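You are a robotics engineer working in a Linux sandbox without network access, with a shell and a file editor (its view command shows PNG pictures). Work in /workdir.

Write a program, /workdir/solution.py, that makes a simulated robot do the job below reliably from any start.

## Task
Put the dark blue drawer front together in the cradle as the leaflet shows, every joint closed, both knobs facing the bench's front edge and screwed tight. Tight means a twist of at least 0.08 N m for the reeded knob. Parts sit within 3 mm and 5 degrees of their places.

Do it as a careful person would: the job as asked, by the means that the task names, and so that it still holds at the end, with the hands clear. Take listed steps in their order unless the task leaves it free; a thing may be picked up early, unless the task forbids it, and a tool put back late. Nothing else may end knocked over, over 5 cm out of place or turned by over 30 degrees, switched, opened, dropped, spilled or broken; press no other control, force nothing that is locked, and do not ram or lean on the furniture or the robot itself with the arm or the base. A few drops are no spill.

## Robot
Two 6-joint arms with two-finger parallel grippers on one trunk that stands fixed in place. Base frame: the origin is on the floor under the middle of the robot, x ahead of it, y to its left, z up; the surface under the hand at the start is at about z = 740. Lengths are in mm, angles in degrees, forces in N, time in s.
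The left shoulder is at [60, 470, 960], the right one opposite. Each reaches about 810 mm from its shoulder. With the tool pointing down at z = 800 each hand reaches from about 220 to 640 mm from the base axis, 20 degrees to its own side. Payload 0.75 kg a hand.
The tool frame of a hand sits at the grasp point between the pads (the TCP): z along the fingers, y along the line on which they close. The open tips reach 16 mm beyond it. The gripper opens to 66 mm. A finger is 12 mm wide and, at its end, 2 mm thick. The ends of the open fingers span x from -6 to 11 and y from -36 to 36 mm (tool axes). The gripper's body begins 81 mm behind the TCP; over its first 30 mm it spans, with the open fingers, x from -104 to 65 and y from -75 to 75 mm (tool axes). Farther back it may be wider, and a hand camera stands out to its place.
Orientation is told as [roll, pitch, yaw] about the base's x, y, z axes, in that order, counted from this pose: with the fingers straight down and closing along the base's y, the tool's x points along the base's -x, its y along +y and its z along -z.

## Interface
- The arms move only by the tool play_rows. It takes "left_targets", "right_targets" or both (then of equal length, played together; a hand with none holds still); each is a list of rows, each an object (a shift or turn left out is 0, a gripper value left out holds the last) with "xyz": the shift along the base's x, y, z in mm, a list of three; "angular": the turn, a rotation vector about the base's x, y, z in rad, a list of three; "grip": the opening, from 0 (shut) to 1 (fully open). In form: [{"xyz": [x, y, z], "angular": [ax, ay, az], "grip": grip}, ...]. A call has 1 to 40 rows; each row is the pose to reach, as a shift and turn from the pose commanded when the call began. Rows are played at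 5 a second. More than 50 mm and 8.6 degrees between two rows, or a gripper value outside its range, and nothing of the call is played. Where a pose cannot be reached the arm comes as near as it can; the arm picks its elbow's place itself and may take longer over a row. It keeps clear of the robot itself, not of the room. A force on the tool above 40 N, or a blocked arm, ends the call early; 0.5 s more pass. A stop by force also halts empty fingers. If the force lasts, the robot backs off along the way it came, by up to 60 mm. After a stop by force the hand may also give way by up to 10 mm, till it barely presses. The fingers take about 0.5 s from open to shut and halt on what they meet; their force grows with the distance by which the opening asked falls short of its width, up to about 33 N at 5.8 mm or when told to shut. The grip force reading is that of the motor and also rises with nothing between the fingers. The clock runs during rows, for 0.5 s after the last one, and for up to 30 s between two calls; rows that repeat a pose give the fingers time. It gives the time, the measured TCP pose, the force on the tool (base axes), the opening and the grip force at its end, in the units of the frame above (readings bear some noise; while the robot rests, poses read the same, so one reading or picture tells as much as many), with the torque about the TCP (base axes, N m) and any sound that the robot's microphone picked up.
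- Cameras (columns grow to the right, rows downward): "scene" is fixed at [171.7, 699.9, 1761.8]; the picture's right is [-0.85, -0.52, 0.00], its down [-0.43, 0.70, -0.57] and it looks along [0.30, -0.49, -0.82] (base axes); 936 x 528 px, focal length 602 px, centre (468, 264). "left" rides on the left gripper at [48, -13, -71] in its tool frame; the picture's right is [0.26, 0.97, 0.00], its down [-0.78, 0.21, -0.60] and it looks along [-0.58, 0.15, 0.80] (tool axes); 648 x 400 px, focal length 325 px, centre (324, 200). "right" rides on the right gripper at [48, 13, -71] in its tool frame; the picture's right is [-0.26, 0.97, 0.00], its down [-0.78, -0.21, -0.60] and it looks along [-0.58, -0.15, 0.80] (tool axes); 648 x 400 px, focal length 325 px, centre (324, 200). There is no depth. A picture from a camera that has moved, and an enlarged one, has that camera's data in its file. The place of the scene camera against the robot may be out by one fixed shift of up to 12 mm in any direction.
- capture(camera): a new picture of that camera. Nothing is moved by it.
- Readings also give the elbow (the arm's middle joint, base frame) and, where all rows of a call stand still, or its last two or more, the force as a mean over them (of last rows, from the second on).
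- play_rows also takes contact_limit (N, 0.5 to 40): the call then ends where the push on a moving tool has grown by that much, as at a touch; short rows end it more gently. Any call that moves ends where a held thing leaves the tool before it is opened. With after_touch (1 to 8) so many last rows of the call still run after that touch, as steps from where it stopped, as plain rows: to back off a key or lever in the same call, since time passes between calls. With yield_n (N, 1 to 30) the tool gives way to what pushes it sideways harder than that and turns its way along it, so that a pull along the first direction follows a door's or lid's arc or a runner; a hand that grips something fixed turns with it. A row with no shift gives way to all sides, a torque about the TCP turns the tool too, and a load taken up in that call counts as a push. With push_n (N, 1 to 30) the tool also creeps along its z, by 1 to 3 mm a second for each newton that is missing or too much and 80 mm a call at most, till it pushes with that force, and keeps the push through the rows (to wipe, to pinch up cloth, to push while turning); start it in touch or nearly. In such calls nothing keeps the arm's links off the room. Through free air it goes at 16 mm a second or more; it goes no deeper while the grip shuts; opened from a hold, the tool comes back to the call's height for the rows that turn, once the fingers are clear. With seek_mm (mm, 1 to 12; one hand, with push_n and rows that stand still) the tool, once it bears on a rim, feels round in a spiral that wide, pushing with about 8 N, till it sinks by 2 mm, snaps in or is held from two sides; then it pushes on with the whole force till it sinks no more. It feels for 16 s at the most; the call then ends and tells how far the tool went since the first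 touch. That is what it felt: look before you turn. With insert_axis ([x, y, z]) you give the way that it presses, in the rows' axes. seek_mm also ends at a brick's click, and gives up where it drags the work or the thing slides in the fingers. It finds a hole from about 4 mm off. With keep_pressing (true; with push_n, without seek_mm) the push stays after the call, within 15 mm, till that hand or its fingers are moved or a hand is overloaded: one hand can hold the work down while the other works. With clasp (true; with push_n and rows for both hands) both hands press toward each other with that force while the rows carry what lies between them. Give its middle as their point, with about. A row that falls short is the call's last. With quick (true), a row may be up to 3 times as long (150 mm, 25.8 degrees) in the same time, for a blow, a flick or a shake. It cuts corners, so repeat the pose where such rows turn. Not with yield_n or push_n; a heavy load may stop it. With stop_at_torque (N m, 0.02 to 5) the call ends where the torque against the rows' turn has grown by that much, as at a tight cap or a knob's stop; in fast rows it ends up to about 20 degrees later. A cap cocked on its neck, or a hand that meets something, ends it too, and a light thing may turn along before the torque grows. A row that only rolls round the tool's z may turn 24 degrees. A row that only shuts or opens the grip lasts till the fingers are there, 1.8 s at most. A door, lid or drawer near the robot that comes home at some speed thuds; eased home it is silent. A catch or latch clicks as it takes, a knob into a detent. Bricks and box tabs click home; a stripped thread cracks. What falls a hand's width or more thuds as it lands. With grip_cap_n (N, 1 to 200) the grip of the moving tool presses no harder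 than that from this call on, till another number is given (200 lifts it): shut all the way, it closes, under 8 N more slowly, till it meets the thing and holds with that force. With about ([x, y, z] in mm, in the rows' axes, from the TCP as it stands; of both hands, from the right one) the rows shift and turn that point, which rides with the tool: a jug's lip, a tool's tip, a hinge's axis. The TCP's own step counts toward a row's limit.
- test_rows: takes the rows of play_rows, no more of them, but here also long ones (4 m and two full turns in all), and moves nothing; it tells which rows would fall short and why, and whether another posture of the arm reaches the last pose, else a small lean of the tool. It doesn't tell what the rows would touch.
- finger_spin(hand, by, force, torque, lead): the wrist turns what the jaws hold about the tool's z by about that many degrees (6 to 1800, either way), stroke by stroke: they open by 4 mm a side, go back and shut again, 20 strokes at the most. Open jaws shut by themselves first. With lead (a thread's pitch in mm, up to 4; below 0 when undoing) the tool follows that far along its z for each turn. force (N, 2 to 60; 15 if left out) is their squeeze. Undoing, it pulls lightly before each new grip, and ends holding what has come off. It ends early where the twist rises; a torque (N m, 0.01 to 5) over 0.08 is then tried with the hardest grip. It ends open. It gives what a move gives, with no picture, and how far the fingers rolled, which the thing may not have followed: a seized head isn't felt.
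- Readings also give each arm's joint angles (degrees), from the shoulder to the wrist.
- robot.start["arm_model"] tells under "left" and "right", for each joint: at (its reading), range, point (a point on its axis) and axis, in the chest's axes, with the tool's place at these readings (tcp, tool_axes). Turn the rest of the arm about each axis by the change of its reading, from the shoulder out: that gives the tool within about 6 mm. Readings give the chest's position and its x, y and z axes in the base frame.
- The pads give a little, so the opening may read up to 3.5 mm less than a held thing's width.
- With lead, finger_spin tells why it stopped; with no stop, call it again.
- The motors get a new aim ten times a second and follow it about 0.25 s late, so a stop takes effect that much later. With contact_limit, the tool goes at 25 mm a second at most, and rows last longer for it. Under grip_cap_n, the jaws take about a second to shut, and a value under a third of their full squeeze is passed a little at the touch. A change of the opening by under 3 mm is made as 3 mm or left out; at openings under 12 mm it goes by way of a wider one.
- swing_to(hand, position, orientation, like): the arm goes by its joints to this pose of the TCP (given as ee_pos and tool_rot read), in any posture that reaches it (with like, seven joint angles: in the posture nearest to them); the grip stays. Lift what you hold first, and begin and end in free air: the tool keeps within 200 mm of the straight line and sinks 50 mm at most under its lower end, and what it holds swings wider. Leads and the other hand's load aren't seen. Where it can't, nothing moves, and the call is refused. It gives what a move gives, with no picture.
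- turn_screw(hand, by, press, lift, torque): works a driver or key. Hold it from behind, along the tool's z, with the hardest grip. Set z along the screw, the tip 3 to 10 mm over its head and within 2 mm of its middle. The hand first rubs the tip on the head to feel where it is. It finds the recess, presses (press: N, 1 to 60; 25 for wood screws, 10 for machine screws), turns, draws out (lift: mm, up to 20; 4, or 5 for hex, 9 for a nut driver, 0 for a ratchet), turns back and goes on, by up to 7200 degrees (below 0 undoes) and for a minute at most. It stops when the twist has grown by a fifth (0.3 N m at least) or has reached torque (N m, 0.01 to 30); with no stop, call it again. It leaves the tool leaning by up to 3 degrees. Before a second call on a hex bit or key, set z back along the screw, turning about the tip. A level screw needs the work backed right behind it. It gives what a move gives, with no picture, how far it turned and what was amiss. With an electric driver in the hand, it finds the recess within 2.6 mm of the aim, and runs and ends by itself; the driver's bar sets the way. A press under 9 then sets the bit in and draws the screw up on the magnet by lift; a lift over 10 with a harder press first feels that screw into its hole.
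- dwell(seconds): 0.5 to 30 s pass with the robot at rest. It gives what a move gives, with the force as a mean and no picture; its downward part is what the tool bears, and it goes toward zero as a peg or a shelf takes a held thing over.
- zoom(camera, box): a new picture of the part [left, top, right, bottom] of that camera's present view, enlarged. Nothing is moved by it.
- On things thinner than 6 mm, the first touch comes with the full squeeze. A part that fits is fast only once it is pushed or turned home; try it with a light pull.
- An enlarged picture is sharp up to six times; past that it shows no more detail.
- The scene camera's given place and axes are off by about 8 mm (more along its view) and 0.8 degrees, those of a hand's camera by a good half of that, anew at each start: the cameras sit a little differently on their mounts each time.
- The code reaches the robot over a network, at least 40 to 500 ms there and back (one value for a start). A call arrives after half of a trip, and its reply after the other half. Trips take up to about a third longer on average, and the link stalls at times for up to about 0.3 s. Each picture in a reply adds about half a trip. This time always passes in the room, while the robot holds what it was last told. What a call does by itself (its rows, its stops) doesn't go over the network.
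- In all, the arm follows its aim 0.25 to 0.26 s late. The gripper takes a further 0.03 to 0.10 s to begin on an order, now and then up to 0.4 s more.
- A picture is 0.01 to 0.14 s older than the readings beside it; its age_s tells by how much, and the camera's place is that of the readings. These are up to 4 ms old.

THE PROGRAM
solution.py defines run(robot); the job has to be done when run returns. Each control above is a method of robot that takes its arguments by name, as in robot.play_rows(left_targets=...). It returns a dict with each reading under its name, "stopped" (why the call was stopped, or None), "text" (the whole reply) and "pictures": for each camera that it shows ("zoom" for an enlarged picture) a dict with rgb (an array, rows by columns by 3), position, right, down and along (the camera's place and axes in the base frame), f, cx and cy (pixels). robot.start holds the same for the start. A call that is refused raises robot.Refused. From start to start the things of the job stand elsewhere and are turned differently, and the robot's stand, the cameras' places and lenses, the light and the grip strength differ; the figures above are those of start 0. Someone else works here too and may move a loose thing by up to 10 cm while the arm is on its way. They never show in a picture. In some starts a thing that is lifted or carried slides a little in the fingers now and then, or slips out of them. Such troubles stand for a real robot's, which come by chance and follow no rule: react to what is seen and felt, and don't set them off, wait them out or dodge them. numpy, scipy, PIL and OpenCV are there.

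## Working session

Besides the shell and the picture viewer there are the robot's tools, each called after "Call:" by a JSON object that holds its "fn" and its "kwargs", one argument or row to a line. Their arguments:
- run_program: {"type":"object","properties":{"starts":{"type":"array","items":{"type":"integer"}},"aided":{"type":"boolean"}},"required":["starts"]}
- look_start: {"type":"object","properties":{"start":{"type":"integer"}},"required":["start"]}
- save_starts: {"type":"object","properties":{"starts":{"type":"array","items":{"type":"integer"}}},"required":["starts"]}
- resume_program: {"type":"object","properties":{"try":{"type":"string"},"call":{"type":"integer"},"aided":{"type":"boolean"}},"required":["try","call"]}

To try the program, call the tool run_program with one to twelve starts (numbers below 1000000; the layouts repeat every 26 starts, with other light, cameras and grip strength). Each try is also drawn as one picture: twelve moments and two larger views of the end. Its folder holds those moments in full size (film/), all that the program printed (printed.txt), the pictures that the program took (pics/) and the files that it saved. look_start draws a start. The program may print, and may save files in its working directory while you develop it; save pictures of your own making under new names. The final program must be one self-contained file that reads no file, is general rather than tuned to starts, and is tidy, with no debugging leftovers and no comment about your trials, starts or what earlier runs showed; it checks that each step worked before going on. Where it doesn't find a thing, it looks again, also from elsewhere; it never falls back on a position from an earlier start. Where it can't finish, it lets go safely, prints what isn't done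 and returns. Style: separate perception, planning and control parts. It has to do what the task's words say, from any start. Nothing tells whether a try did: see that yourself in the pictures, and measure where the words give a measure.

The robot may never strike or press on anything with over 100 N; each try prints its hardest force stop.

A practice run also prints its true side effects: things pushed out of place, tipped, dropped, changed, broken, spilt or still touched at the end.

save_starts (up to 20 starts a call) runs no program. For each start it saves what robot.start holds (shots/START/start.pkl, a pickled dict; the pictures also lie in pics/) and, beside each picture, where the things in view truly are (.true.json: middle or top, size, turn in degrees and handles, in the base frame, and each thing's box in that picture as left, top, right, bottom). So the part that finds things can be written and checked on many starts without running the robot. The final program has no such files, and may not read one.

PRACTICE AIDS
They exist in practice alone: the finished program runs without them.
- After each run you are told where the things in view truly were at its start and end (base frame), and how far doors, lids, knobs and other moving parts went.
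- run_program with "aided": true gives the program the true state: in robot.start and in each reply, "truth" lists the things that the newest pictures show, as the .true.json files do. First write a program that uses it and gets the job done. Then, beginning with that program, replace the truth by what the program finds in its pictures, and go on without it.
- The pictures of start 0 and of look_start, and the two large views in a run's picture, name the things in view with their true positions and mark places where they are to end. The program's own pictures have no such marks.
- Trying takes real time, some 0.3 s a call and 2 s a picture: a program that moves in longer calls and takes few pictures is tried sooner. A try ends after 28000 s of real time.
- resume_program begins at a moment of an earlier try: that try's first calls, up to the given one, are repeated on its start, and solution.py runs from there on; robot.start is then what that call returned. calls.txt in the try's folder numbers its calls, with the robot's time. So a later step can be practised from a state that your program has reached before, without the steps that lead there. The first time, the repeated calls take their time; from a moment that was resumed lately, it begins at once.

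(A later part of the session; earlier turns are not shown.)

View /workdir/runs/039_start275/film.png

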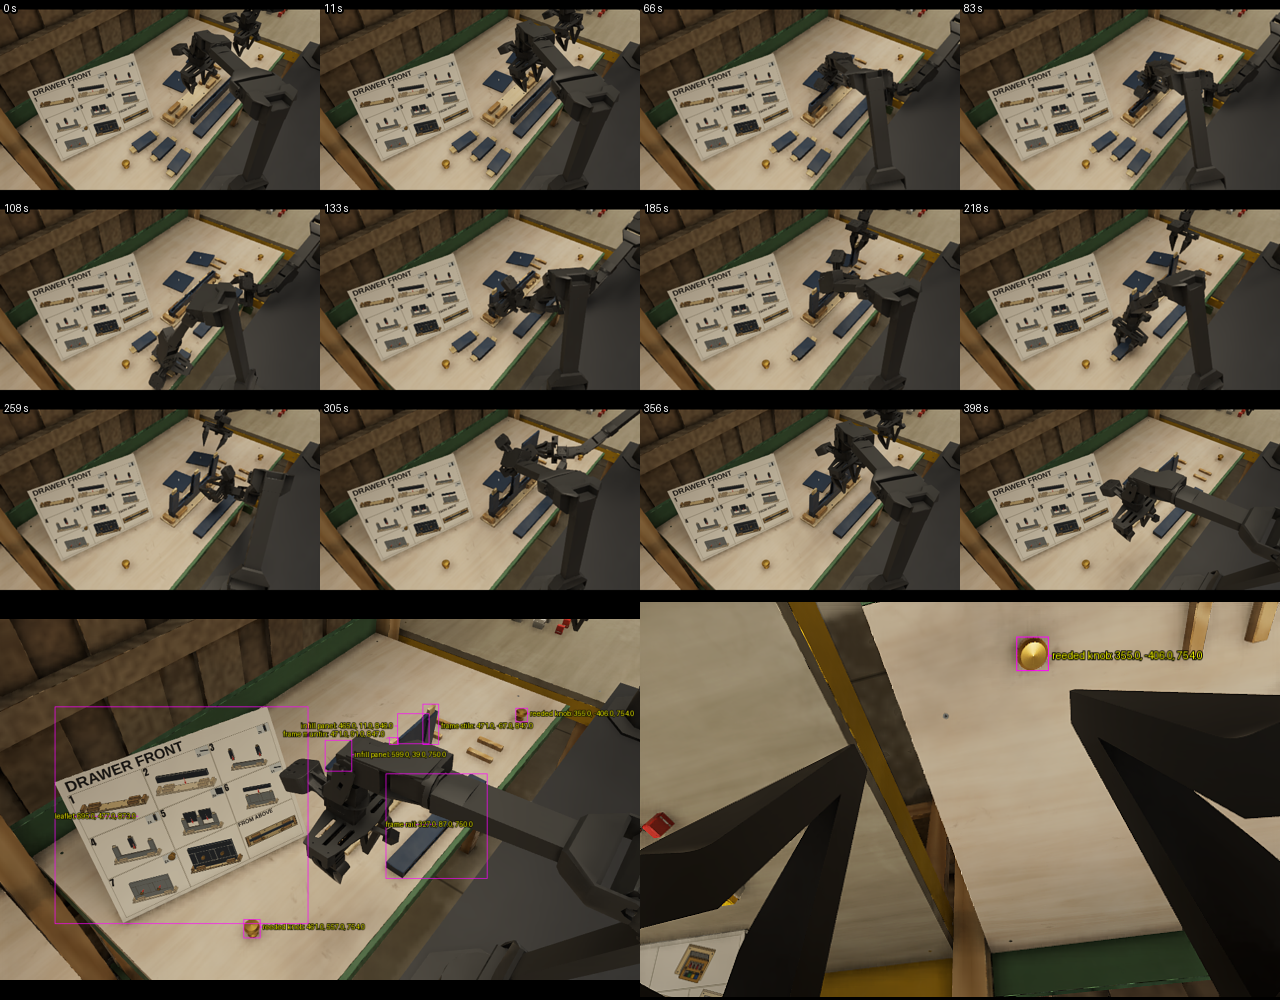

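```bash
cd /workdir && sed -n '1,8p;160,172p' runs/039_start275/log.txt | cut -c1-260; ls runs/039_start275 | grep -E 'state|survey|look0(19|20)'; cat dev/j_skills.py | sed -n 1,140p
```

```text
[11 11] MOUNT left True [-0.1 -1.1  0.5] [ 0.1 -0.2 -0.6]
[11 11] MOUNT right True [-0.7  4.5 -0.5] [-0.4 -0.2 -0.4]
[11 11] survey tied 8 of 8 pa13[ 613 -185  749] mu20[396 408 750] mu27[313 416 750] kn36[461 557 740] kn39[ 353 -410  740] ra41[326  87 751] ra43[383  44 762] pa46[600  39 743] mu52[480 432 749] cr56[472  89 740] [] 15s
[13 38]     look rail 41 d0.7/0.3 121/148 52/52   
[15 41]     look upright 27 d0.4/0.2 59/69 52/60 55/62   
[16 42] checkpoint
[16 42] PICK rail 43 left w20 at[ 0.  4. 12.] z[ 0.  -0.3 -1. ] x[ 0.  -1.   0.3] cost 0.3 q [ 48.  37.  83.  13.  49. 130.] bottom rail
[18 51]     look rail 43 d0.8/0.8 117/117 92/92   
[191 253]     lift -0.3..0.4 aside 1.6 [0.7 0.6 0. ] rot [-0.9  1.8  0.5] lean -1.5 F [ 2. -3. 10.]
[193 253]     look upright 20 d0.5/0.9 125/180 87/90   
[193 253]     lift 0.5..0.7 aside 0.6 [0.7 0.6 0.6] rot [-0.3  0.9  0.5] lean -1.3 F [ 2. -3. 10.]
[198 258]     look upright 20 d0.6/1.1 134/164 76/76   
[198 258]     lift 0.5..0.6 aside 0.6 [ 0.  -0.3  0.5] rot [0.1 0.3 1. ] lean -0.5 F 
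[199 259] checkpoint
[199 259] PICK panel 46 left w5 at[-23.  -3.  -3.] z[0.8 0.5 0.5] x[ 0.6 -0.5 -0.5] cost 3.0 q [ 34.  53.  61.  28.  31. -26.] right panel
[201 271]     look panel 46 d2.0/2.9 41/57 27/33 29/35 29/38   
[203 273]     look panel 46 d10.4/8.3 3/29 35/44 27/42 44/55   
[204 274] SETBACK Setback('the panel has moved') ['fill', 'pick', 'close_on']
[204 274] checkpoint
[204 274] PICK panel 13 right w5 at[-23.  -2.   1.] z[ 0.9  0.4 -0.2] x[ 0.5 -0.8  0.3] cost 0.9 q [ 25.  48.  64.   8.  47. -13.] right panel
[206 283]     look panel 13 d0.5/0.1 5/5 52/54   
look0190.jpg
look0190.pkl
look0193.jpg
look0193.pkl
look0198.jpg
look0198.pkl
look0201.jpg
look0201.pkl
look0203.jpg
look0203.pkl
look0206.jpg
look0206.pkl
look0208.jpg
look0208.pkl
state0016_t42.10.pkl
state0063_t90.50.pkl
state0100_t136.90.pkl
state0151_t206.00.pkl
state0199_t259.40.pkl
state0204_t274.40.pkl
state0246_t329.30.pkl
state0262_t359.90.pkl
state0277_t386.00.pkl
survey0011.pkl
survey0261.pkl
survey0276.pkl


# ======================================================================================
# Control: taking, passing on and fitting parts
# ======================================================================================


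class Fitter(Hands):
    """The skills of the job. Each checks its outcome and raises a Setback if that is wrong."""

    PADS = np.array([(0, 0, 12), (0, 0, -12), (0, 12, 0)], float)
    KNOB_CLEAR, LIGHT_GRIP, FIRM_GRIP = 39.0, 8, 14
    STEADYING_PUSH, LEANING_PUSH = 12.0, 1.0
    SNUG_TWIST, LASTING_TWIST, TIGHT_TWIST = 0.1, 0.17, 0.27

    def find(self, cameras, thing, focus=None):
        """Measures where a thing is, from the cameras named; those but the first are enlarged to the focus."""
        self.expect([self.view(camera, focus if k else None) for k, camera in enumerate(cameras)], thing)

    def grasp_of(self, thing):
        return thing.grasp.measured(self.scene.belief.values[thing.name])

    def close_on(self, hand, thing, grasp, cameras):
        """From the end of the grasp's way in: goes in by sight and shuts the fingers."""
        scene = self.scene
        self.find(cameras, thing)
        seen = scene.pose(thing)
        self.glide(hand, grasp.approach(seen)[1])
        self.find(cameras, thing)
        tool = grasp.approach(scene.pose(thing))[0]
        if gap(tool, seen @ grasp.tool)[0] > 9:
            self.glide(hand, grasp.approach(seen)[2])
            raise Setback(f"the {thing.family} has moved")
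        try:
            self.glide(hand, tool, stride=7)
            self.settle(hand, tool, self.PADS, 1.3, tries=3)
            self.grip(hand, 0)
            if gap(scene.tool(hand), tool)[0] > 7:
                raise Setback(f"the hand doesn't get to the {thing.family}")
            if not grasp.width - 4.2 < scene.opening[hand] < grasp.width + 2.5:
                grasp.discredit()
                raise Lost(thing)
        except Setback:
            self.open_and_leave(hand, grasp, scene.pose(thing))
            raise

    def open_and_leave(self, hand, grasp, T):
        self.grip(hand, grasp.opening)
        tools = grasp.approach(T)
        start = self.scene.tool(hand)
        self.glide(hand, *(shifted(start, tool[:3, 3] - tools[0][:3, 3]) for tool in tools[1:]), stride=8)

    def pick(self, thing, option):
        hand, grasp = option.arm.hand, option.grasp
        self.travel(option.arm, grasp.opening)
        self.close_on(hand, thing, grasp, [hand])
        self.scene.hold(hand, thing, grasp.squared or grasp)
        self.sync()
        self.glide(hand, shifted(self.scene.tool(hand), 45 * EZ), stride=9)
        self.find([hand], thing)

    def pass_on(self, thing, meeting):
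        """Hands a part to the other hand."""
        scene, giver, taker, grasp = self.scene, thing.holder, other(thing.holder), meeting.grasp
        self.travel(meeting.arm)
        self.find([giver], thing)
        self.travel(self.arm(taker).reaching(grasp.approach(scene.pose(thing))[2], 6 * DEG), grasp.opening)
        self.close_on(taker, thing, grasp, [taker, giver])
        given, T = self.grasp_of(thing), scene.pose(thing)
        scene.hold(taker, thing, grasp)
        self.open_and_leave(giver, given, T)
        self.find([taker, giver], thing)

    def lay_down(self, thing, option):
        scene, hand = self.scene, thing.holder
        self.travel(self.arm(hand).reaching(shifted(option.pose @ option.grasp.tool, 45 * EZ), 6 * DEG))
        for height in (8, 0):
            with contextlib.suppress(Lost):
                self.find([hand], thing)
            tool = shifted(option.pose @ self.grasp_of(thing).tool, (height - 1) * EZ)
            self.glide(hand, tool, stride=8, free=height > 0)
        self.ease(hand)
        grasp = self.grasp_of(thing)
        scene.let_go(thing)
        self.open_and_leave(hand, grasp, scene.pose(thing))
        self.find([hand], thing)

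    # Fitting a part into its slot

    def aim(self, slot, thing, lift, nudge=0.0, roll=0.0):
        """The tool's pose with the held part so far from home, shifted by the nudge and turned round the way in."""
        poses = self.scene.pose
        socket = slot.upright_socket(poses, poses(self.scene.cradle)) if slot.grooved(lift) else slot.socket(poses)
        return socket @ shifted(slot.raised(lift), nudge) @ pose(rot_x(roll)) @ self.grasp_of(thing).tool

    def offsets(self, slot, thing, nudge=0.0):
        """How far the part's leading points are from home, along the way in and (as vectors) aside; and its turn."""
        T, points = inverse(slot.socket(self.scene.pose)) @ self.scene.pose(thing), slot.leading_points()
        ways = apply(T, points) - apply(slot.offset, points) - nudge
        lifts = -ways @ slot.way
        return lifts, ways + lifts[:, None] * slot.way, gap(T, slot.offset)[1]

    def joint_points(self, slot, lift):
        """Points that show the part's leading end and what it goes into."""
        base = self.scene.pose(slot.base.thing)
        return np.vstack([apply(base @ slot.raised(lift + more), slot.leading_points()) for more in (0, 10)])

    def watch(self, hand, slot, grasp, anew=False):
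        """Puts the free hand's camera where it sees the joint, or sees it from a new side; returns the cameras to use.

        Of a rail, the near end counts most: only an end tells where the rail is along its length.
        """
        arm, base, points = self.arm(hand), self.scene.pose(slot.base.thing), self.joint_points(slot, slot.depth + 6)
        tools = [base @ slot.raised(lift) @ grasp.tool for lift in (0, slot.depth / 2, slot.depth)]
        tools += grasp.approach(base @ slot.offset)[1:]
        tools += [base @ slot.offset @ pose(rot_x(roll)) @ grasp.tool for roll in slot.rolls]
        avoid = [there for tool in tools if (there := arm.reaching(tool, np.pi))]
        if slot.kind is RAIL:
            nearness = SIDE[hand] * points[:, 1]
            points = np.vstack([points] + 5 * [points[nearness > nearness.max() - 8]])
        if anew:
            across = 1.6 * unit(points.mean(0) - self.scene.belief.pose(self.scene.camera(other(hand)))[:3, 3])
        elif len(slot.guides) == 3:
            across = EX
        else:
            across = unit(points.mean(0) - (tools[2] @ self.scene.belief.values[hand + " camera"])[:3, 3])
        goal = self.viewpoint(other(hand), points, avoid, across=across)
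        if not goal:
            self.park(other(hand))
            return [hand, "scene"]
        self.travel(goal, FULL_OPENING)
        return [hand, other(hand)]

    def look_at_joint(self, slot, thing, entry, cameras):
        self.scene.sway(touched=self.offsets(slot, thing)[0].min() < slot.depth + 1)
        self.find(cameras, thing, self.joint_points(slot, entry))

    def line_up(self, slot, thing, entry, nudge, cameras):
        """Brings the part's leading end, by sight, just short of an entry. What a groove guides is left to it."""
        guided = slot.grooved(entry + 3.5)
```

```bash
cd /workdir && cat dev/g_plan.py
```

```text
# ======================================================================================
# Planning: keeping clear of things
# ======================================================================================

USUAL_LOW = np.array([-95, -52, 30, -163, 18, -165]) * DEG
USUAL_HIGH = np.array([97, 62, 165, 163, 108, 165]) * DEG
STRETCH = np.array([6, 6, 3, 6, 6, 6]) * DEG
LEVERS = np.array([750, 750, 550, 330, 350, 200])
AT_WORK, IN_TRANSIT = np.array([7.0, 0.4, -1.0, 0.0]), np.array([25.0, 18.0, 15.0, 55.0])
RANDOM = np.random.default_rng(0)


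def strain(q):
    """A cost that grows from 0 to 1 for each joint that nears an end of its usual range."""
    return (np.clip(1 - np.minimum(q - USUAL_LOW, USUAL_HIGH - q) / (22 * DEG), 0, 1) ** 2).sum()


def exposure(points):
    """A cost for holding a part so that, if it slips out, it falls far, off the bench or out of reach."""
    x, _, z = points.mean(0)
    overhang = BENCH_FRONT + 40 - points[:, 0].min()
    return max(abs(x - 460) - 100, 0) / 40 + max(z - 870, 0) / 150 + max(overhang, 0) / 80


def joint_path(start, waypoints, stride):
    """Joint angles for rows that pass some waypoints, with about `stride` mm between them."""
    path = []
    for end in waypoints:
        count = int(np.linalg.norm((end - start) * LEVERS) / stride) + 1
        path += [start + (end - start) * k / count for k in range(1, count + 1)] + [end]
        start = end
    return path


def block_distances(points, blocks):
    """The distance of each point from the nearest of some blocks (axes, centres and half sizes)."""
    axes, centres, halves = blocks
    beyond = np.abs((points - centres[:, None]) @ axes) - halves[:, None]
    outside = np.maximum(beyond, 0)
    return (np.sqrt(np.einsum("bpk,bpk->bp", outside, outside)) + np.minimum(beyond.max(2), 0)).min(0)


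def stacked(placed):
    """The blocks of some (pose, blocks) pairs as three arrays."""
    rows = [(T[:3, :3], apply(T, centre), half) for T, blocks in placed for centre, half in blocks]
    return [np.array(column) for column in zip(*rows)]


class Arm:
    """An arm at true joint angles q, with its opening and the kind of thing that it holds at `hold`."""

    LINKS = np.array([(1 - t, t, 0) for t in (0.4, 0.6, 0.8, 1)]
                     + [(0, 1 - t, t) for t in (0.17, 0.33, 0.5, 0.67, 0.83)])
    LINK_RADIUS, SHOULDER_RADIUS, LEAST_REACH = 48.0, 125.0, 70.0

    def __init__(self, hand, q, shift, opening, kind=None, hold=None):
        self.hand, self.q, self.shift, self.opening, self.kind, self.hold = hand, q, shift, opening, kind, hold
        self.posture = Posture(hand, q)
        self.tool = shifted(self.posture.tool, shift)

    def at(self, q):
        return Arm(self.hand, q, self.shift, self.opening, self.kind, self.hold)

    def reaching(self, tool, slack=0.0):
        """The arm with its tool at this pose, or None if that is out of its usual range."""
        q = joint_angles(self.hand, shifted(tool, -self.shift))
        if q is None or (q < USUAL_LOW - slack).any() or (q > USUAL_HIGH + slack).any():
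            return None
        return self.at(q)

    def holding(self, opening, kind=None, hold=None):
        return Arm(self.hand, self.q, self.shift, opening, kind, hold)

    def balls(self):
        """Centres and radii that cover the links, the hand, the fingers and the load, and where these start."""
        joints = np.array([self.posture.shoulder, self.posture.elbow, self.posture.wrist]) + self.shift
        spheres = HAND_SPHERES[self.hand]
        local = [spheres[:, :3]] + [probes + side * self.opening / 2 * EY for side, probes in FINGER_PROBES.items()]
        centres = np.vstack([self.LINKS @ joints, apply(self.tool, np.vstack(local))])
        starts = [0, len(self.LINKS) + len(spheres), len(centres)]
        load = apply(self.tool @ self.hold, self.kind.probes) if self.kind else [1e4 * (EX + EZ)]
        centres = np.vstack([centres, load])
        radii = np.zeros(len(centres))
        radii[:starts[1]] = np.r_[np.full(len(self.LINKS), self.LINK_RADIUS), spheres[:, 3]]
        return centres, radii, starts

    def from_itself(self):
        """How far the hand and its load are from the robot's own body, and the wrist from being over the shoulder."""
        (centres, radii, starts), posture, links = self.balls, self.posture, len(self.LINKS)
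        outer = np.r_[starts[1] - 4:starts[1], starts[2]:len(centres)]
        from_links = (cdist(centres[outer], centres[:links - 1]).min(1) - radii[outer]).min() - self.LINK_RADIUS
        from_shoulder = np.linalg.norm(centres - posture.shoulder, axis=1) - self.SHOULDER_RADIUS
        from_trunk = np.minimum(from_shoulder, centres[:, 0])
        reach = (posture.wrist - posture.shoulder) @ cross(posture.axes[1], EZ)
        return min(from_links, (from_trunk - radii)[links:].min(), reach - self.LEAST_REACH)

    def from_arm(self, arm):
        """The distance of each of this arm's balls from another arm and its load."""
        centres, radii, starts = arm.balls
        distances = (cdist(self.balls[0], centres[:starts[2]]) - np.maximum(radii[:starts[2]], 4)).min(1)
        distances[:self.balls[2][1]] -= 6
        if arm.kind:
            load = stacked([(arm.tool @ arm.hold, arm.kind.blocks)])
            distances = np.minimum(distances, block_distances(self.balls[0], load))
        return distances


class Room:
    """What stands still round the work: the robot's stand, the bench with its ends, and the leaflet."""

    YS = np.arange(-1000.0, 1001, 20)
    FLOOR = [PLATFORM, (np.array([BENCH_FRONT + 500, 0, BENCH_Z - 50]), np.array([500, 1500, 50]))]

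    def __init__(self, middle, leaflet=None, used=None):
        """Where the leaflet isn't known, the bench counts as free only as far back as the points `used` lie on it."""
        self.middle, self.margins = middle, 2
        self.back = np.full(len(self.YS), 520.0 if leaflet is None else 790.0)
        self.placed = [(np.eye(4), self.FLOOR)] + [(leaflet, LEAFLET.blocks)] * (leaflet is not None)
        if leaflet is None and used is not None:
            aside = np.maximum(np.abs(self.YS[:, None] - used[:, 1]) - 60, 0)
            self.back = np.maximum((used[:, 0] + 15 - 0.5 * aside).max(1), np.median(used[:, 0]) + 60)

    def widen(self):
        """Gives up half of the margin that is kept from the leaflet, or from where it may be; twice at most."""
        if self.margins:
            self.margins, self.back = self.margins - 1, self.back + 10
            self.placed[1:] = [(T @ pose(None, 10 * EX), blocks) for T, blocks in self.placed[1:]]

    def within(self, points):
        """How far some points are from the ends and the back of the free space."""
        x, y, z = points.T
        behind = 0.9 * (np.interp(y, self.YS, self.back) - x) + 0.45 * (z - BENCH_Z)
        return np.minimum(760 - np.abs(y - self.middle), np.maximum(behind, z - 1030))


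class Workspace:
    """What the arms must keep clear of: the room, the things and each other."""

    def __init__(self, things, arms, room):
        """things maps each thing that isn't held to its pose."""
        self.things, self.arms, self.room = things, arms, room
        self.blocks = stacked(room.placed + [(T, thing.kind.blocks) for thing, T in things.items()])

    def with_thing(self, thing, T=None):
        """The same with a thing put elsewhere, or taken away."""
        things = {t: P for t, P in {**self.things, thing: T}.items() if P is not None}
        return Workspace(things, self.arms, self.room)

    def with_arms(self, *arms):
        return Workspace(self.things, arms, self.room)

    def clearance(self, arm):
        """The free distance round an arm's body, its fingers and its load, and how far over the bench the load is."""
        centres, radii, starts = arm.balls
        free = np.minimum(block_distances(centres, self.blocks), self.room.within(centres))
        for near in self.arms:
            if near.hand != arm.hand:
                free = np.minimum(free, arm.from_arm(near))
        clear = np.minimum.reduceat(free - radii, starts)
        clear[0] = min(clear[0], arm.from_itself() + 10)
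        return np.r_[clear, centres[starts[2]:, 0].mean() - BENCH_FRONT if arm.kind else np.inf]

    def along(self, arm, tools, need, slack=0.0):
        """The arm at each of some tool poses and its least clearance; None if one is out of reach or too tight."""
        arms = []
        for tool in tools:
            there = arm.reaching(tool, slack)
            if there is None or arms and np.abs(there.q - arms[-1].q).max() > 2:
                return None
            arms.append(there)
        least = np.full(4, np.inf)
        for step in arms:
            least = np.minimum(least, self.clearance(step))
            if (least < need).any():
                return None
        return arms, least

    def stroke(self, arm):
        """The angles of the last joint between which the hand can roll freely, in the clockwise order."""
        ends, need = [], min(18, self.clearance(arm)[0] - 1)
        for step in np.array([-1, 1]) * SIDE[arm.hand] * 6 * DEG:
            q = arm.q
            while abs(q[5] + step) < 168 * DEG and self.clearance(arm.at(q + step * np.eye(6)[5]))[0] > need:
                q = q + step * np.eye(6)[5]
            ends.append(q[5])
        return ends

    def _share_free(self, arm, start, end, need):
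        """The share of a straight move of the joints that is free."""
        length, done, safe = np.abs(end - start) @ LEVERS + 1e-6, 0.0, 0.0
        while True:
            spare = (self.clearance(arm.at(start + done * (end - start))) - need).min()
            if spare < 0:
                return safe
            if done == 1:
                return 1.0
            safe, done = done, min(1.0, done + max(1.5 * spare, 20) / length)

    def route(self, arm, goal):
        """Joint angles that lead the arm to the goal by free straight moves, or None."""
        need = np.minimum(IN_TRANSIT, np.minimum(self.clearance(arm), self.clearance(arm.at(goal))) - 2)
        if self._share_free(arm, arm.q, goal, need) == 1:
            return [goal]
        routes = itertools.takewhile(bool, (self._detour(arm, goal, need) for _ in range(5 if arm.kind else 2)))
        return min(routes, key=lambda route: self._risk(arm, route), default=None)

    @staticmethod
    def _risk(arm, route):
        """A cost for a route's length, the more so where the load is exposed."""
        steps = [arm.at(q) for q in joint_path(arm.q, route, 50)]
        return sum(1 + exposure(apply(step.tool @ arm.hold, arm.kind.probes)) if arm.kind else 1 for step in steps)

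    def _detour(self, arm, goal, need):
        """A way round what is in between, found by growing a random tree from each end."""
        trees = [[[arm.q]], [[goal]]]
        for count in range(600):
            width = min(0.15 + count / 150, 1) * np.array([0.6, 0.6, 0.6, 1.2, 0.7, 1.5])
            target = arm.q + RANDOM.random() * (goal - arm.q) + width * (RANDOM.normal(size=6) - (0, 0.6, 0.3, 0, 0, 0))
            target, paths = np.clip(target, USUAL_LOW, USUAL_HIGH), {}
            for k in (count % 2, 1 - count % 2):
                path = min(trees[k], key=lambda nodes: np.abs(nodes[-1] - target) @ LEVERS)
                share = self._share_free(arm, path[-1], target, need)
                if share < 1:
                    share *= 0.8
                target = path[-1] + share * (target - path[-1])
                paths[k] = path + [target]
                if share > 0.05:
                    trees[k].append(paths[k])
            if share == 1:
                return self._shortened(arm, paths[0] + paths[1][-2::-1], need)[1:]
        return None

    def _shortened(self, arm, path, need):
        for _ in range(4):
            k = 1
            while k < len(path) - 1:
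                before, after = path[k - 1], path[k + 1]
                eased = (path[k] + (before + after) / 2) / 2
                if self._share_free(arm, before, after, need) == 1:
                    del path[k]
                    continue
                if self._share_free(arm, before, eased, need) == self._share_free(arm, eased, after, need) == 1:
                    path[k] = eased
                k += 1
        return path


# ======================================================================================
# Planning: grasps
# ======================================================================================


class Grasp:
    """A way to hold a part: the tool's pose in the part's axes, the way in, the part's width there and a cost."""

    squared = None

    def __init__(self, tool, into, width, cost, planned=True):
        self.tool, self.hold, self.into, self.width, self.cost = tool, inverse(tool), into, width, cost
        self.opening, self.planned = min(width + 18, FULL_OPENING), planned

    @property
    def swivels(self):
        """Whether this is a hold on a panel's stud, round which the panel turns easily."""
        return self.width < 6

    def measured(self, hold):
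        """The same grasp with the part where it truly sits in the hand."""
        return Grasp(inverse(hold), self.into, self.width, self.cost, False)

    def turned(self, turn):
        """The grasp that a turn of the part's axes makes of this one."""
        return Grasp(turn @ self.tool, turn[:3, :3] @ self.into, self.width, self.cost, self.planned)

    def discredit(self):
        """Notes that the grasp has missed, so that others are tried first."""
        (self.squared or self).cost += 1

    def askew(self, angle):
        """This grasp with the pads at an angle to the part; as they shut, it becomes the grasp `squared`."""
        spot = self.tool @ PAD_SPOT
        grasp = self.turned(spot @ pose(rot_x(angle)) @ inverse(spot))
        grasp.squared, grasp.cost = self, self.cost + 1 + 4 * abs(angle)
        return grasp

    def approach(self, T):
        """The tool's poses on a part at T, and on the way out from there.

        A level way out from a stud or knob that points level soon bends up, along the panel's face.
        """
        way = -T[:3, :3] @ unit(self.into + self.tool[:3, 2])
        level = abs(way[2]) < 0.15 and abs(T[2, 0]) < 0.15 and self.width < 45 and abs(self.into[0]) > 0.5
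        return [shifted(T @ self.tool, by) for by in (0, 20 * way, 22 * way + 45 * EZ if level else 48 * way)]


def pinches(centre, into, closing, room, width, leans, cost=0.0, off_axis=3.5):
    """Grasps on a spot, with fingertips that go `room` beyond it, leaning about the line on which they close."""
    grasps = []
    for flip, lean in itertools.product((-1, 1), {sign * lean * DEG for lean in leans for sign in (-1, 1)}):
        R = rotation(lean * closing) @ axes_from(into, flip * closing)
        beyond = min((room - 5 * abs(np.sin(lean))) / np.cos(lean), 14)
        grasps.append(Grasp(pose(R, centre - R @ (off_axis, 0, 16 - beyond)), into, width, cost + 0.8 * lean ** 2))
< truncated lines 306-433 >
...__init__(self, cost, arm, grasp, **details):
        self.cost, self.arm, self.grasp = cost, arm, grasp
        self.__dict__.update(details)


def cheapest(options):
    return min((option for option in options if option), key=lambda option: option.cost, default=None)


def effort(arms, clear):
    """The cost of some postures and of their least clearance."""
    return max(strain(arm.q) for arm in arms) + 1.5 * np.exp(-(clear[0] - AT_WORK[0]) / 12)


class Planner:
    """Chooses hands, grasps and meeting places for one part that is to go into one slot."""

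    def __init__(self, space, thing, slot=None, avoid=()):
        self.space, self.arms = space.with_arms(*avoid).with_thing(thing), {arm.hand: arm for arm in space.arms}
        self.thing, self.slot, self.grasps, self.start = thing, slot, GRASPS[thing.family], space.things.get(thing)

    def reach(self, hand, grasp, T, slack=0.0):
        """Going in to the part at T with open fingers, or out again. Fingers that have held it are clear of it."""
        arm, tools = self.arms[hand].holding(grasp.opening), grasp.approach(T)
        if not arm.reaching(tools[0], slack):
            return None
        space = self.space.with_thing(self.thing, T) if grasp.planned else self.space
        going = space.along(arm, tools, AT_WORK, slack)
        return going and Option(grasp.cost + effort(*going), going[0][-1], grasp, at=going[0][0])

    def pick(self, hand, grasp, T, slack=0.0):
        """Taking the part from where it rests at T."""
        option = self.reach(hand, grasp, T, slack)
        lifting = option and self.space.along(option.at.holding(grasp.width, self.thing.kind, grasp.hold),
                                              [shifted(T @ grasp.tool, 45 * EZ)], AT_WORK, slack)
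        if not lifting:
            return None
        option.cost += max(strain(lifting[0][0].q) - strain(option.at.q), 0)
        return option

    def put(self, hand, grasp, slack=0.0):
        """The best way to bring the part home in this grasp; `turn` is the symmetry that it uses."""
        slot, options = self.slot, []
        if slot.kind is KNOB and grasp.tool[0, 2] < np.cos(28 * DEG):
            return None
        arm, base = self.arms[hand].holding(grasp.width, slot.kind, grasp.hold), self.space.things[slot.base.thing]
        poses = [slot.offset, slot.staging(), slot.raised(slot.depth / 2), slot.raised(slot.depth + 12)]
        poses += [slot.offset @ pose(rot_x(roll)) for roll in slot.rolls]
        for turn in slot.kind.symmetries:
            tools = [base @ T @ turn @ grasp.tool for T in poses]
            going = self.space.along(arm, tools, AT_WORK - (0, 0, np.inf, 0), slack)
            leaving = going and self.reach(hand, grasp, base @ poses[-1 if slot.kind is KNOB else 0] @ turn, slack)
            if leaving:
                options.append(Option(max(effort(*going), leaving.cost - grasp.cost), going[0][1], grasp, turn=turn))
        return cheapest(options)

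    def puts(self):
        """The ways to bring the part home, by hand and grasp; stretched if there are no others."""
        for slack in (0, STRETCH / 2) if self.slot else ():
            options = list(filter(None, (self.put(hand, grasp, slack) for hand in SIDE for grasp in self.grasps)))
            if options:
                return {(option.arm.hand, option.grasp): option for option in options}
        return {}

    def picks(self, stretching=True):
        """The ways to take the part from where it is, cheapest first; stretched or askew if there are no others."""
        options = [self.pick(hand, grasp, self.start) for hand in SIDE for grasp in self.grasps]
        if stretching and not any(options):
            options = [self.pick(hand, grasp.askew(angle * DEG), self.start, STRETCH)
                       for hand in SIDE for grasp in self.grasps for angle in (0, -7, 7, -14, 14)]
        return sorted(filter(None, options), key=lambda option: option.cost)

    def direct(self, picks):
        """The best of some picks after which the same hand can put the part home."""
        return cheapest(Option(pick.cost + self.puts[key].cost, pick.arm, pick.grasp) for pick in picks
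                        if (key := (pick.arm.hand, pick.grasp.squared or pick.grasp)) in self.puts)

    def best_pick(self):
        """The pick that leads home best: directly, through the other hand, or else by way of the bench."""
        picks = self.picks()
        options = [self.direct(picks)]
        if not options[0] or options[0].cost > 2:
            for hand in SIDE:
                for pick in [pick for pick in picks if pick.arm.hand == hand][:8]:
                    meeting = self.handover(pick.arm, pick.grasp.squared or pick.grasp, 200)
                    if meeting:
                        options.append(Option(0.5 + pick.cost + meeting.cost, pick.arm, pick.grasp))
        return cheapest(options) or cheapest(Option(pick.cost + 6, pick.arm, pick.grasp) for pick in picks)

    def handover(self, arm, grasp, tries=1200):
        """Where the part, held by an arm in this grasp, can pass to the other hand in a grasp that leads home.

        A knob that only this hand can put home passes all the same, to be laid down the right way up.
        """
        hand, kind, meetings = arm.hand, self.thing.kind, []
        takers = [put for (taker, _), put in self.puts.items() if taker != hand]
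        if not takers and kind is KNOB:
            takers = self.puts.values()
        takers = sorted((put for put in takers if not put.grasp.swivels and self._compatible(hand, grasp, put.grasp)),
                        key=lambda put: put.cost + put.grasp.cost)[:10]
        giver, taker = arm.holding(grasp.width, kind, grasp.hold), self.arms[other(hand)]
        for _ in range(tries * bool(takers)):
            R = axes_from(RANDOM.normal((0.3, 0.7 * SIDE[hand], -0.5), 0.4), RANDOM.normal(size=3))
            T = pose(R @ grasp.hold[:3, :3], RANDOM.uniform((335, -110, 860), (470, 110, 1060)))
            first = giver.reaching(T @ grasp.tool)
            over_front = max(T[0, 3] + 80 - self.space.things[self.slot.base.thing][0, 3], 0)
            risk = 0.6 * exposure(apply(T, kind.probes)) + over_front / 100
            for put in takers if first else ():
                second = taker.reaching(T @ put.grasp.tool)
                if second:
                    ways = np.abs(first.q - arm.q) + np.abs(second.q - put.arm.q) * (put.arm.hand != hand)
                    cost = put.cost + put.grasp.cost + strain(first.q) + strain(second.q) + risk + ways @ LEVERS / 3000
                    meetings.append(Option(cost, first, put.grasp, pose=T))
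        for meeting in sorted(meetings, key=lambda option: option.cost)[:60]:
            T, taking = meeting.pose, meeting.grasp
            if (self.space.clearance(meeting.arm) < IN_TRANSIT + 5).any():
                continue
            space = self.space.with_arms(meeting.arm)
            coming = space.along(taker.holding(taking.opening), taking.approach(T), AT_WORK + (3, 4, 0, 0))
            holder = coming and coming[0][0].holding(taking.width)
            if coming and self.space.with_arms(holder).along(giver.holding(grasp.opening), grasp.approach(T), AT_WORK):
                return meeting
        return None

    def _compatible(self, hand, grasp, taking):
        """Whether two hands can be on the part in these grasps at once."""
        def points(hand, grasp):
            tips = [probes + side * grasp.opening / 2 * EY for side, probes in FINGER_PROBES.items()]
            balls = np.vstack([HAND_SPHERES[hand] + (0, 0, 0, 7)] + [np.c_[tip, np.full(len(tip), 7)] for tip in tips])
            return apply(grasp.tool, balls[:, :3]), balls[:, 3]

        (a, ra), (b, rb) = points(hand, grasp), points(other(hand), taking)
        return (cdist(a, b) - ra[:, None] - rb).min() > 3

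    def regrasp(self):
        """A hold on the part, which stands in its slot, in which it can be brought home."""
        options = []
        for (hand, _), put in self.puts.items():
            option = self.reach(hand, put.grasp.turned(put.turn), self.start, 4 * DEG)
            options.append(option and Option(option.cost + put.cost, option.arm, option.grasp))
        return cheapest(options)

    def resting_place(self, hand, grasp, is_bare):
        """Where to lay the part down so that it is out of the way and easy to take.

        If there is no such place, it may go closer to others, and be set down on an edge, more and more aslant.
        """
        kind, options = self.thing.kind, []
        others = [column[len(Room.FLOOR):] for column in self.space.blocks]
        for count in range(30000):
            careless = count > 14000
            if careless and options or sum(option.cost < 1.6 + len(options) / 40 for option in options) >= 4:
                break
            slant = max(count - 20000, 0) / 10000 * RANDOM.uniform(-0.7, 0.7, 3) * (1, 1, 0)
            attitude = rotation(slant) @ kind.rests[count % len(kind.rests)]
            place = RANDOM.uniform((BENCH_FRONT + 25, -560, 0), (640, 560, 8 * careless))
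            T = pose(rot_z(RANDOM.uniform(-np.pi, np.pi)) @ attitude,
                     place + (0, self.space.room.middle, BENCH_Z - (kind.shape.points @ attitude[2]).min()))
            points = apply(T, kind.probes)
            if not is_bare(points) or block_distances(points, others).min() < (8 if careless else 22):
                continue
            down = self.pick(hand, grasp, T, 8 * DEG * careless)
            if down:
                options.append(Option(down.cost + self.onward_cost(T) + abs(place[1]) / 800, down.arm, grasp, pose=T))
        return cheapest(options)

    def onward_cost(self, T):
        """What it costs to go on with the part from where it rests at T: home if that can be, or else a step nearer."""
        picks = filter(None, (self.pick(*key, T) for key in self.puts or itertools.product(SIDE, self.grasps)))
        onward = (self.direct if self.slot else cheapest)(picks)
        if onward:
            return onward.cost
        ways = {tuple(grasp.into) for _, grasp in self.puts}
        grasps = [grasp for grasp in self.grasps if tuple(grasp.into) in ways]
        return 5 if any(self.pick(hand, grasp, T) for hand in SIDE for grasp in grasps) else 7


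def rail_hold(space, rail, cradle, hand, y, avoid=()):
    """How a hand can take hold of the rail in the top slot, near a given y and with reach left to lean it back."""
    planner, leant = Planner(space, rail.thing, None, avoid), shifted(rail.nominal(cradle), (LEAN_BACK + 2) * EX)
    options = [option for grasp in STEADYING_GRASPS if (option := planner.reach(hand, grasp, planner.start))]
    for option in options:
        reaches = option.at.reaching(leant @ option.grasp.tool, STRETCH)
        option.cost += abs(option.at.tool[1, 3] - y) / 150 + 2 * (not reaches)
    return cheapest(options)


def screwing(space, slot, rail, cradle):
    """How to screw a slot's knob tight: an option for the hand that turns it, and one for the other on the top rail."""
    panel = slot.base.nominal(cradle)
    planner, turners = Planner(space.with_thing(slot.base.thing, panel), slot.thing), []
    for hand, grasp in itertools.product(SIDE, SCREWING_GRASPS):
        option = planner.reach(hand, grasp, panel @ slot.raised(THREAD / 2), 8 * DEG)
        if option:
            start, end = planner.space.stroke(option.at)
            option.cost += 3 - abs(end - start) + 0.3 * abs(option.at.q[5] - (start + end) / 2)
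            option.sweep = [option.at.at(np.r_[option.at.q[:5], roll]) for roll in np.linspace(start, end, 7)]
            turners.append(option)
    plans = []
    for turner in filter(None, (cheapest(option for option in turners if option.arm.hand == hand) for hand in SIDE)):
        holder = rail_hold(space, rail, cradle, other(turner.arm.hand), turner.at.tool[1, 3] + 30,
                           turner.sweep + [turner.arm])
        plans.append((turner.cost + (holder.cost if holder else 6), turner, holder))
    return min(plans, key=lambda plan: plan[0])[1:] if plans else (None, None)


def built(space, slots, cradle):
    """The workspace as it will be when some more slots are filled."""
    for slot in slots:
        if not slot.thing:
            space = space.with_thing(Thing(slot.title, slot.family, slot.kind), slot.nominal(cradle))
    return space


def shut_in(space, thing, slots, cradle):
    """Whether a loose part lies where some slots are, or would be hard to take once they are filled."""
    T = space.things[thing]
    places = stacked([(shifted(slot.nominal(cradle), lift * EZ), slot.kind.blocks)
                      for slot in slots for lift in (0, 30)])
    if block_distances(apply(T, thing.kind.probes), places).min() < 8:
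        return True
    later = cheapest(Planner(built(space, slots, cradle), thing).picks(stretching=False))
    if later and later.cost < 1.5:
        return False
    now = cheapest(Planner(space, thing).picks())
    return bool(now) and (not later or later.cost > now.cost + 0.5)


def obstacles(space, thing):
    """The loose parts without which a part could be taken."""
    T = space.things[thing]
    return [part for part, there in space.things.items() if part is not thing and not part.placed
            and gap(there, T)[0] < 320 and Planner(space.with_thing(part), thing).picks()]


def viewpoint(space, arm, mount, points, hidden, facing=None, across=None, nearest=130, suits=None):
    """A posture from which the arm's camera sees some points.

    hidden(arm, eye) tells the share of them that is hidden. The camera stands within 50 degrees of the
    direction `facing`, and rather at a right angle to the direction `across`; `suits` can rule directions out.
    """
    centre, options = points.mean(0), []
    aim = rot_x(-12 * DEG)
    for _ in range(2500):
        direction, distance = unit(RANDOM.normal(size=3)), nearest * RANDOM.uniform(1, 1.8) ** 2
        direction[2] = abs(direction[2])
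        if facing is not None:
            direction = unit(facing + 0.75 * direction)
        camera = pose(axes_from(-direction, RANDOM.normal(size=3)) @ aim, centre + distance * direction)
        there = (not suits or suits(direction)) and arm.reaching(camera @ inverse(mount))
        if there:
            cost = distance / 200 + strain(there.q) + np.abs(there.q - arm.q) @ LEVERS / 2500
            cost += direction[2] ** 2 + (0 if across is None else 1.5 * (direction @ across) ** 2)
            options.append(Option(cost, there, None, eye=camera[:3, 3]))
    best = None
    for option in sorted(options, key=lambda option: option.cost):
        if best and option.cost > best.cost:
            break
        if (space.clearance(option.arm) > IN_TRANSIT + 3).all():
            option.cost += 4 * hidden(option.arm, option.eye)
            best = cheapest([best, option])
    return best and best.arm
```

```bash
cd /workdir && python3 mont.py /tmp/m.png 1 1.0 runs/039_start275/look0201.jpg runs/039_start275/look0203.jpg; sed -n 300,436p dev/g_plan.py; cat exp/off.py
```

```text
    """Grasps on a spot, with fingertips that go `room` beyond it, leaning about the line on which they close."""
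    grasps = []
    for flip, lean in itertools.product((-1, 1), {sign * lean * DEG for lean in leans for sign in (-1, 1)}):
        R = rotation(lean * closing) @ axes_from(into, flip * closing)
        beyond = min((room - 5 * abs(np.sin(lean))) / np.cos(lean), 14)
        grasps.append(Grasp(pose(R, centre - R @ (off_axis, 0, 16 - beyond)), into, width, cost + 0.8 * lean ** 2))
    return grasps


def rail_grasps():
    grasps = []
    for s, y in itertools.product((-1, 1), (0, -28, 28)):
        grasps += pinches(np.array([0, y, s * 9]), -s * EZ, EX, 13, 20, (0, 15, 30, 45), abs(y) / 50)
        grasps += pinches(y * EY, -s * EX, EZ, 7.5, 45, (0, 20, 35), abs(y) / 50)
    return grasps


def upright_grasps():
    grasps = []
    for s in (-1, 1):
        for z in (0, -18, 18):
            grasps += pinches(z * EZ, -s * EX, EY, 7.5, 45, (0, 15, 27, 40), abs(z) / 100)
        grasps += pinches(s * 30 * EZ, -s * EZ, EX, 12, 20, (0, 20, 40, 55, 70))
    return grasps


def panel_grasps():
    grasps = []
    for turn in np.arange(0, 180, 22.5) * DEG:
        grasps += pinches(-11.4 * EX, EX, rot_x(turn) @ EY, 6.4, 5, (0, 15, 28, 40, 47))
    for s in (-1, 1):
        grasps += pinches(s * 43 * EZ, -s * EZ, EX, 12, 8, (0, 20, 35, 50))
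    return grasps


def knob_grasps():
    """Grasps on the rim of the cap: from its top, from the side of the foot, and across a knob that has toppled."""
    grasps = pinches(-22 * EX, -EZ, EY, 9, KNOB_WIDTH, (0, 15, 30), 1, 0)
    for closing in (rot_x(turn * DEG) @ EY for turn in range(0, 180, 30)):
        grasps += pinches(-22 * EX, EX, closing, 9, KNOB_WIDTH, (0, 20, 35, 43), 0, 0)
        grasps += pinches(-21 * EX, -EX, closing, 6, KNOB_WIDTH, (0, 20, 35), 0.5, 0)
    return grasps


GRASPS = {"rail": rail_grasps(), "upright": upright_grasps(), "panel": panel_grasps(), "knob": knob_grasps()}
KNOB_GRIP, LEAN_BACK = 28.5, 16.0
STEADYING_GRASPS = [grasp for y in range(-160, 161, 40)
                    for grasp in pinches(np.array([0, y, -9]), EZ, EX, 13, 20, (0, 20, 35, 45, 55))]
SCREWING_GRASPS = [Grasp(pose(axes_from(EX, rot_x(turn * DEG) @ EY), -KNOB_GRIP * EX), EX, KNOB_WIDTH, 0)
                   for turn in range(0, 360, 30)]


# ======================================================================================
# Planning: how a part gets to its place
# ======================================================================================


class Slot:
    """A place of the finished front: a pose on another slot's part, reached by going along `way`.

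    On its way the part goes into something at each of its entries: a distance from home, with the direction
    in which the fit is close there. The parts in the slots `guides` lead it, a push takes it as far as `stop`,
    and a knob is then started on its thread by way of `rolls`.
    """

    def __init__(self, title, kind, base, offset, entries, guides=(), way=-EZ, stop=0.0):
        self.title, self.kind, self.base, self.offset, self.way = title, kind, base, offset, way
        self.entries, self.depth, self.guides, self.stop = entries, max(entries, default=0), guides, stop
        self.thing, self.fast, self.rolls = None, False, [roll * DEG for roll in (30, 60, 90) if kind is KNOB]
        self.family = "upright" if kind in (STILE, MUNTIN) else kind.name

    def nominal(self, cradle):
        """The part's pose in the finished front, for a cradle at this pose."""
        return self.base.nominal(cradle) @ self.offset if self.base else cradle

    def leading_points(self):
        """The points of the part that enter first."""
        ahead = self.kind.probes @ (self.way @ self.offset[:3, :3])
        return self.kind.probes[ahead > ahead.max() - 1]

    def raised(self, lift):
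        """The part's pose on its base when it is still so far from home."""
        return shifted(self.offset, -lift * self.way)

    def staging(self):
        """The part's pose on its base at the end of its way through free air."""
        return shifted(self.raised(self.depth + 12), (25 + 25 * self.way[0]) * EZ)

    def socket(self, poses):
        """The pose that the base would have if the guides, whose poses are given by thing, stood on it exactly."""
        if not self.guides:
            return poses(self.base.thing)
        points = np.array([(0, y, z) for z in (-60, 60) for y in (-12, 12)])
        return best_fit(np.vstack([apply(slot.offset, points) for slot in self.guides]),
                        np.vstack([apply(poses(slot.thing), points) for slot in self.guides]),
                        np.tile([0.1, 0.1, 1, 1], len(self.guides)))

    def grooved(self, lift):
        """Whether the slot's tenons are well in their groove so far from home; the work then leans with the hand."""
        return TENON in self.entries and lift < TENON - 5

    def upright_socket(self, poses, cradle):
        """The socket as it would be if the work stood upright."""
        upright = self.base.nominal(cradle)
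        T = inverse(upright) @ self.socket(poses)
        return upright @ pose(rot_x(rotation_vector(T[:3, :3])[0]), T[:3, 3] * (0, 1, 1))

    def nudges(self, entry):
        """The shifts with which to try an entry, one after the other."""
        close = self.entries[entry]
        return [a * close + b * cross(self.way, close)
                for a, b in ((0, 0), (0, 0), (0, 0), (1.6, 0), (-1.6, 0), (0, 1.6), (0, -1.6), (3, 0), (-3, 0))]


def assembly():
    """The leaflet's steps, each a list of slots; the first slot is the cradle itself."""
    height, mortise = (RAIL_HEIGHT + UPRIGHT_HEIGHT) / 2, {TENON: EX, TENON - GROOVE: EY}
    cradle = Slot("cradle", CRADLE, None, None, {})
    rail = Slot("bottom rail", RAIL, cradle, pose(None, (PLATE + RAIL_HEIGHT / 2) * EZ), {22: EX})
    stiles = [Slot(hand + " stile", STILE, rail, pose(rot_z(np.pi * (s < 0)), (0, -s * STILE_Y, height)), mortise)
              for hand, s in SIDE.items()]
    muntin = Slot("muntin", MUNTIN, rail, pose(None, height * EZ), mortise)
    panels = [Slot(hand + " panel", PANEL, rail, pose(None, (0, -s * PANEL_Y, height)), {129: EY, 109: EX},
                   [stile, muntin]) for (hand, s), stile in zip(SIDE.items(), stiles)]
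    top = Slot("top rail", RAIL, rail, shifted(HALF_TURN_X, 2 * height * EZ), mortise, stiles + [muntin])
    knobs = [Slot(hand + " knob", KNOB, panel, pose(None, -4 * EX), {STUD: EZ}, way=EX, stop=THREAD - 1)
             for hand, panel in zip(SIDE, panels)]
    return [[cradle], [rail], stiles, [muntin], panels, [top], knobs]


class Option:
    """A way to do something with one hand, and what it costs."""

    def __init__(self, cost, arm, grasp, **details):
        self.cost, self.arm, self.grasp = cost, arm, grasp
        self.__dict__.update(details)

import os,sys,pickle,json,time,glob
for f in sorted(glob.glob('/workdir/'+os.environ.get('DEV','dev')+'/[a-y]_*.py')): exec(compile(open(f).read(),f,'exec'))
np.set_printoptions(precision=2,suppress=True,linewidth=190)
def overlay_k(rgb,E,shift=None,k=1,gam=0.7):
    im=cv2.resize((255*(rgb/255.)**gam).astype(np.uint8),None,fx=k,fy=k,interpolation=cv2.INTER_CUBIC)
    for e in E:
        sh=np.zeros_like(e.pixels) if shift is None else shift
        if hasattr(e,'offsets'): w,t=e.misfit(sh,np.full(len(sh),1.5))
        else: t=np.ones(len(sh))
        for u,n,tt,f in zip(e.pixels+sh,e.normal,t,e.firm):
            c=((0,255,0) if f else (0,220,255)) if tt>0.2 else (255,0,0)
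            a=((u+0.5)*k-0.5); tn=np.array([n[1],-n[0]])*2*k
            cv2.line(im,tuple((16*(a-tn)).astype(int).tolist()),tuple((16*(a+tn)).astype(int).tolist()),c,1,cv2.LINE_AA,4)
    return im
def sheet(ims,cols,path='/tmp/a.png'):
    h=max(i.shape[0] for i in ims); w=max(i.shape[1] for i in ims)
    W=np.zeros((h*((len(ims)+cols-1)//cols),w*cols,3),np.uint8)
    for k,i in enumerate(ims): W[k//cols*h:k//cols*h+i.shape[0],k%cols*w:k%cols*w+i.shape[1]]=i
    cv2.imwrite(path,W[...,::-1])
def truth(s):
    th={}
    for f in glob.glob(f'/workdir/shots/{s%26}/pics/*.true.json'):
        for t in json.load(open(f))['things']: th[(t['name'],tuple(t['centre']))]=t
    return [t for t in th.values() if t['name']!='leaflet']
def compare(S,s):
    tr=truth(s); o=[]
    for t in S.things:
        T=S.pose(t); c=apply(T,(t.kind.probes.min(0)+t.kind.probes.max(0))/2)
        if t.family=='cradle': o.append('cradle %s %.1f'%(T[:2,3].round(1),np.degrees(np.arctan2(T[1,0],T[0,0])))); continue
        m=min(tr,key=lambda x:np.linalg.norm(x['centre']-c)); o.append('%s/%s%s'%(t.family[:2],m['name'].split()[-1][:2],(c-m['centre']).round(0).astype(int)))
    return ' '.join(o)
def readq(r): return {h:joint_angles(h,tool_reading(r,h)) for h in SIDE},{h:r[h+'_grip_width'] for h in SIDE}

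def load(path):
    """scene, views, extra of a stashed look or survey"""
    S,V,X=loads(open(path,'rb').read()); S.__dict__.setdefault('fallen',set()); d=os.path.dirname(path)
    calls=[int(l.split()[0]) for l in open(d+'/calls.txt') if 'capture' in l or 'zoom' in l]
    files=dict(zip(calls[::-1],sorted(glob.glob(d+'/pics/*.png'),key=lambda f:int(os.path.basename(f).split('_')[0]))[::-1]))
    for v in V:
        f=[files[v.picture.call]]
        rgb=cv2.imread(f[0])[...,::-1]; p=Picture(dict(v.picture.info,rgb=rgb),v.picture.balance); p.rgb=rgb; p.info=v.picture.info; p.call=v.picture.call; v.picture=p
    return S,V,X
```

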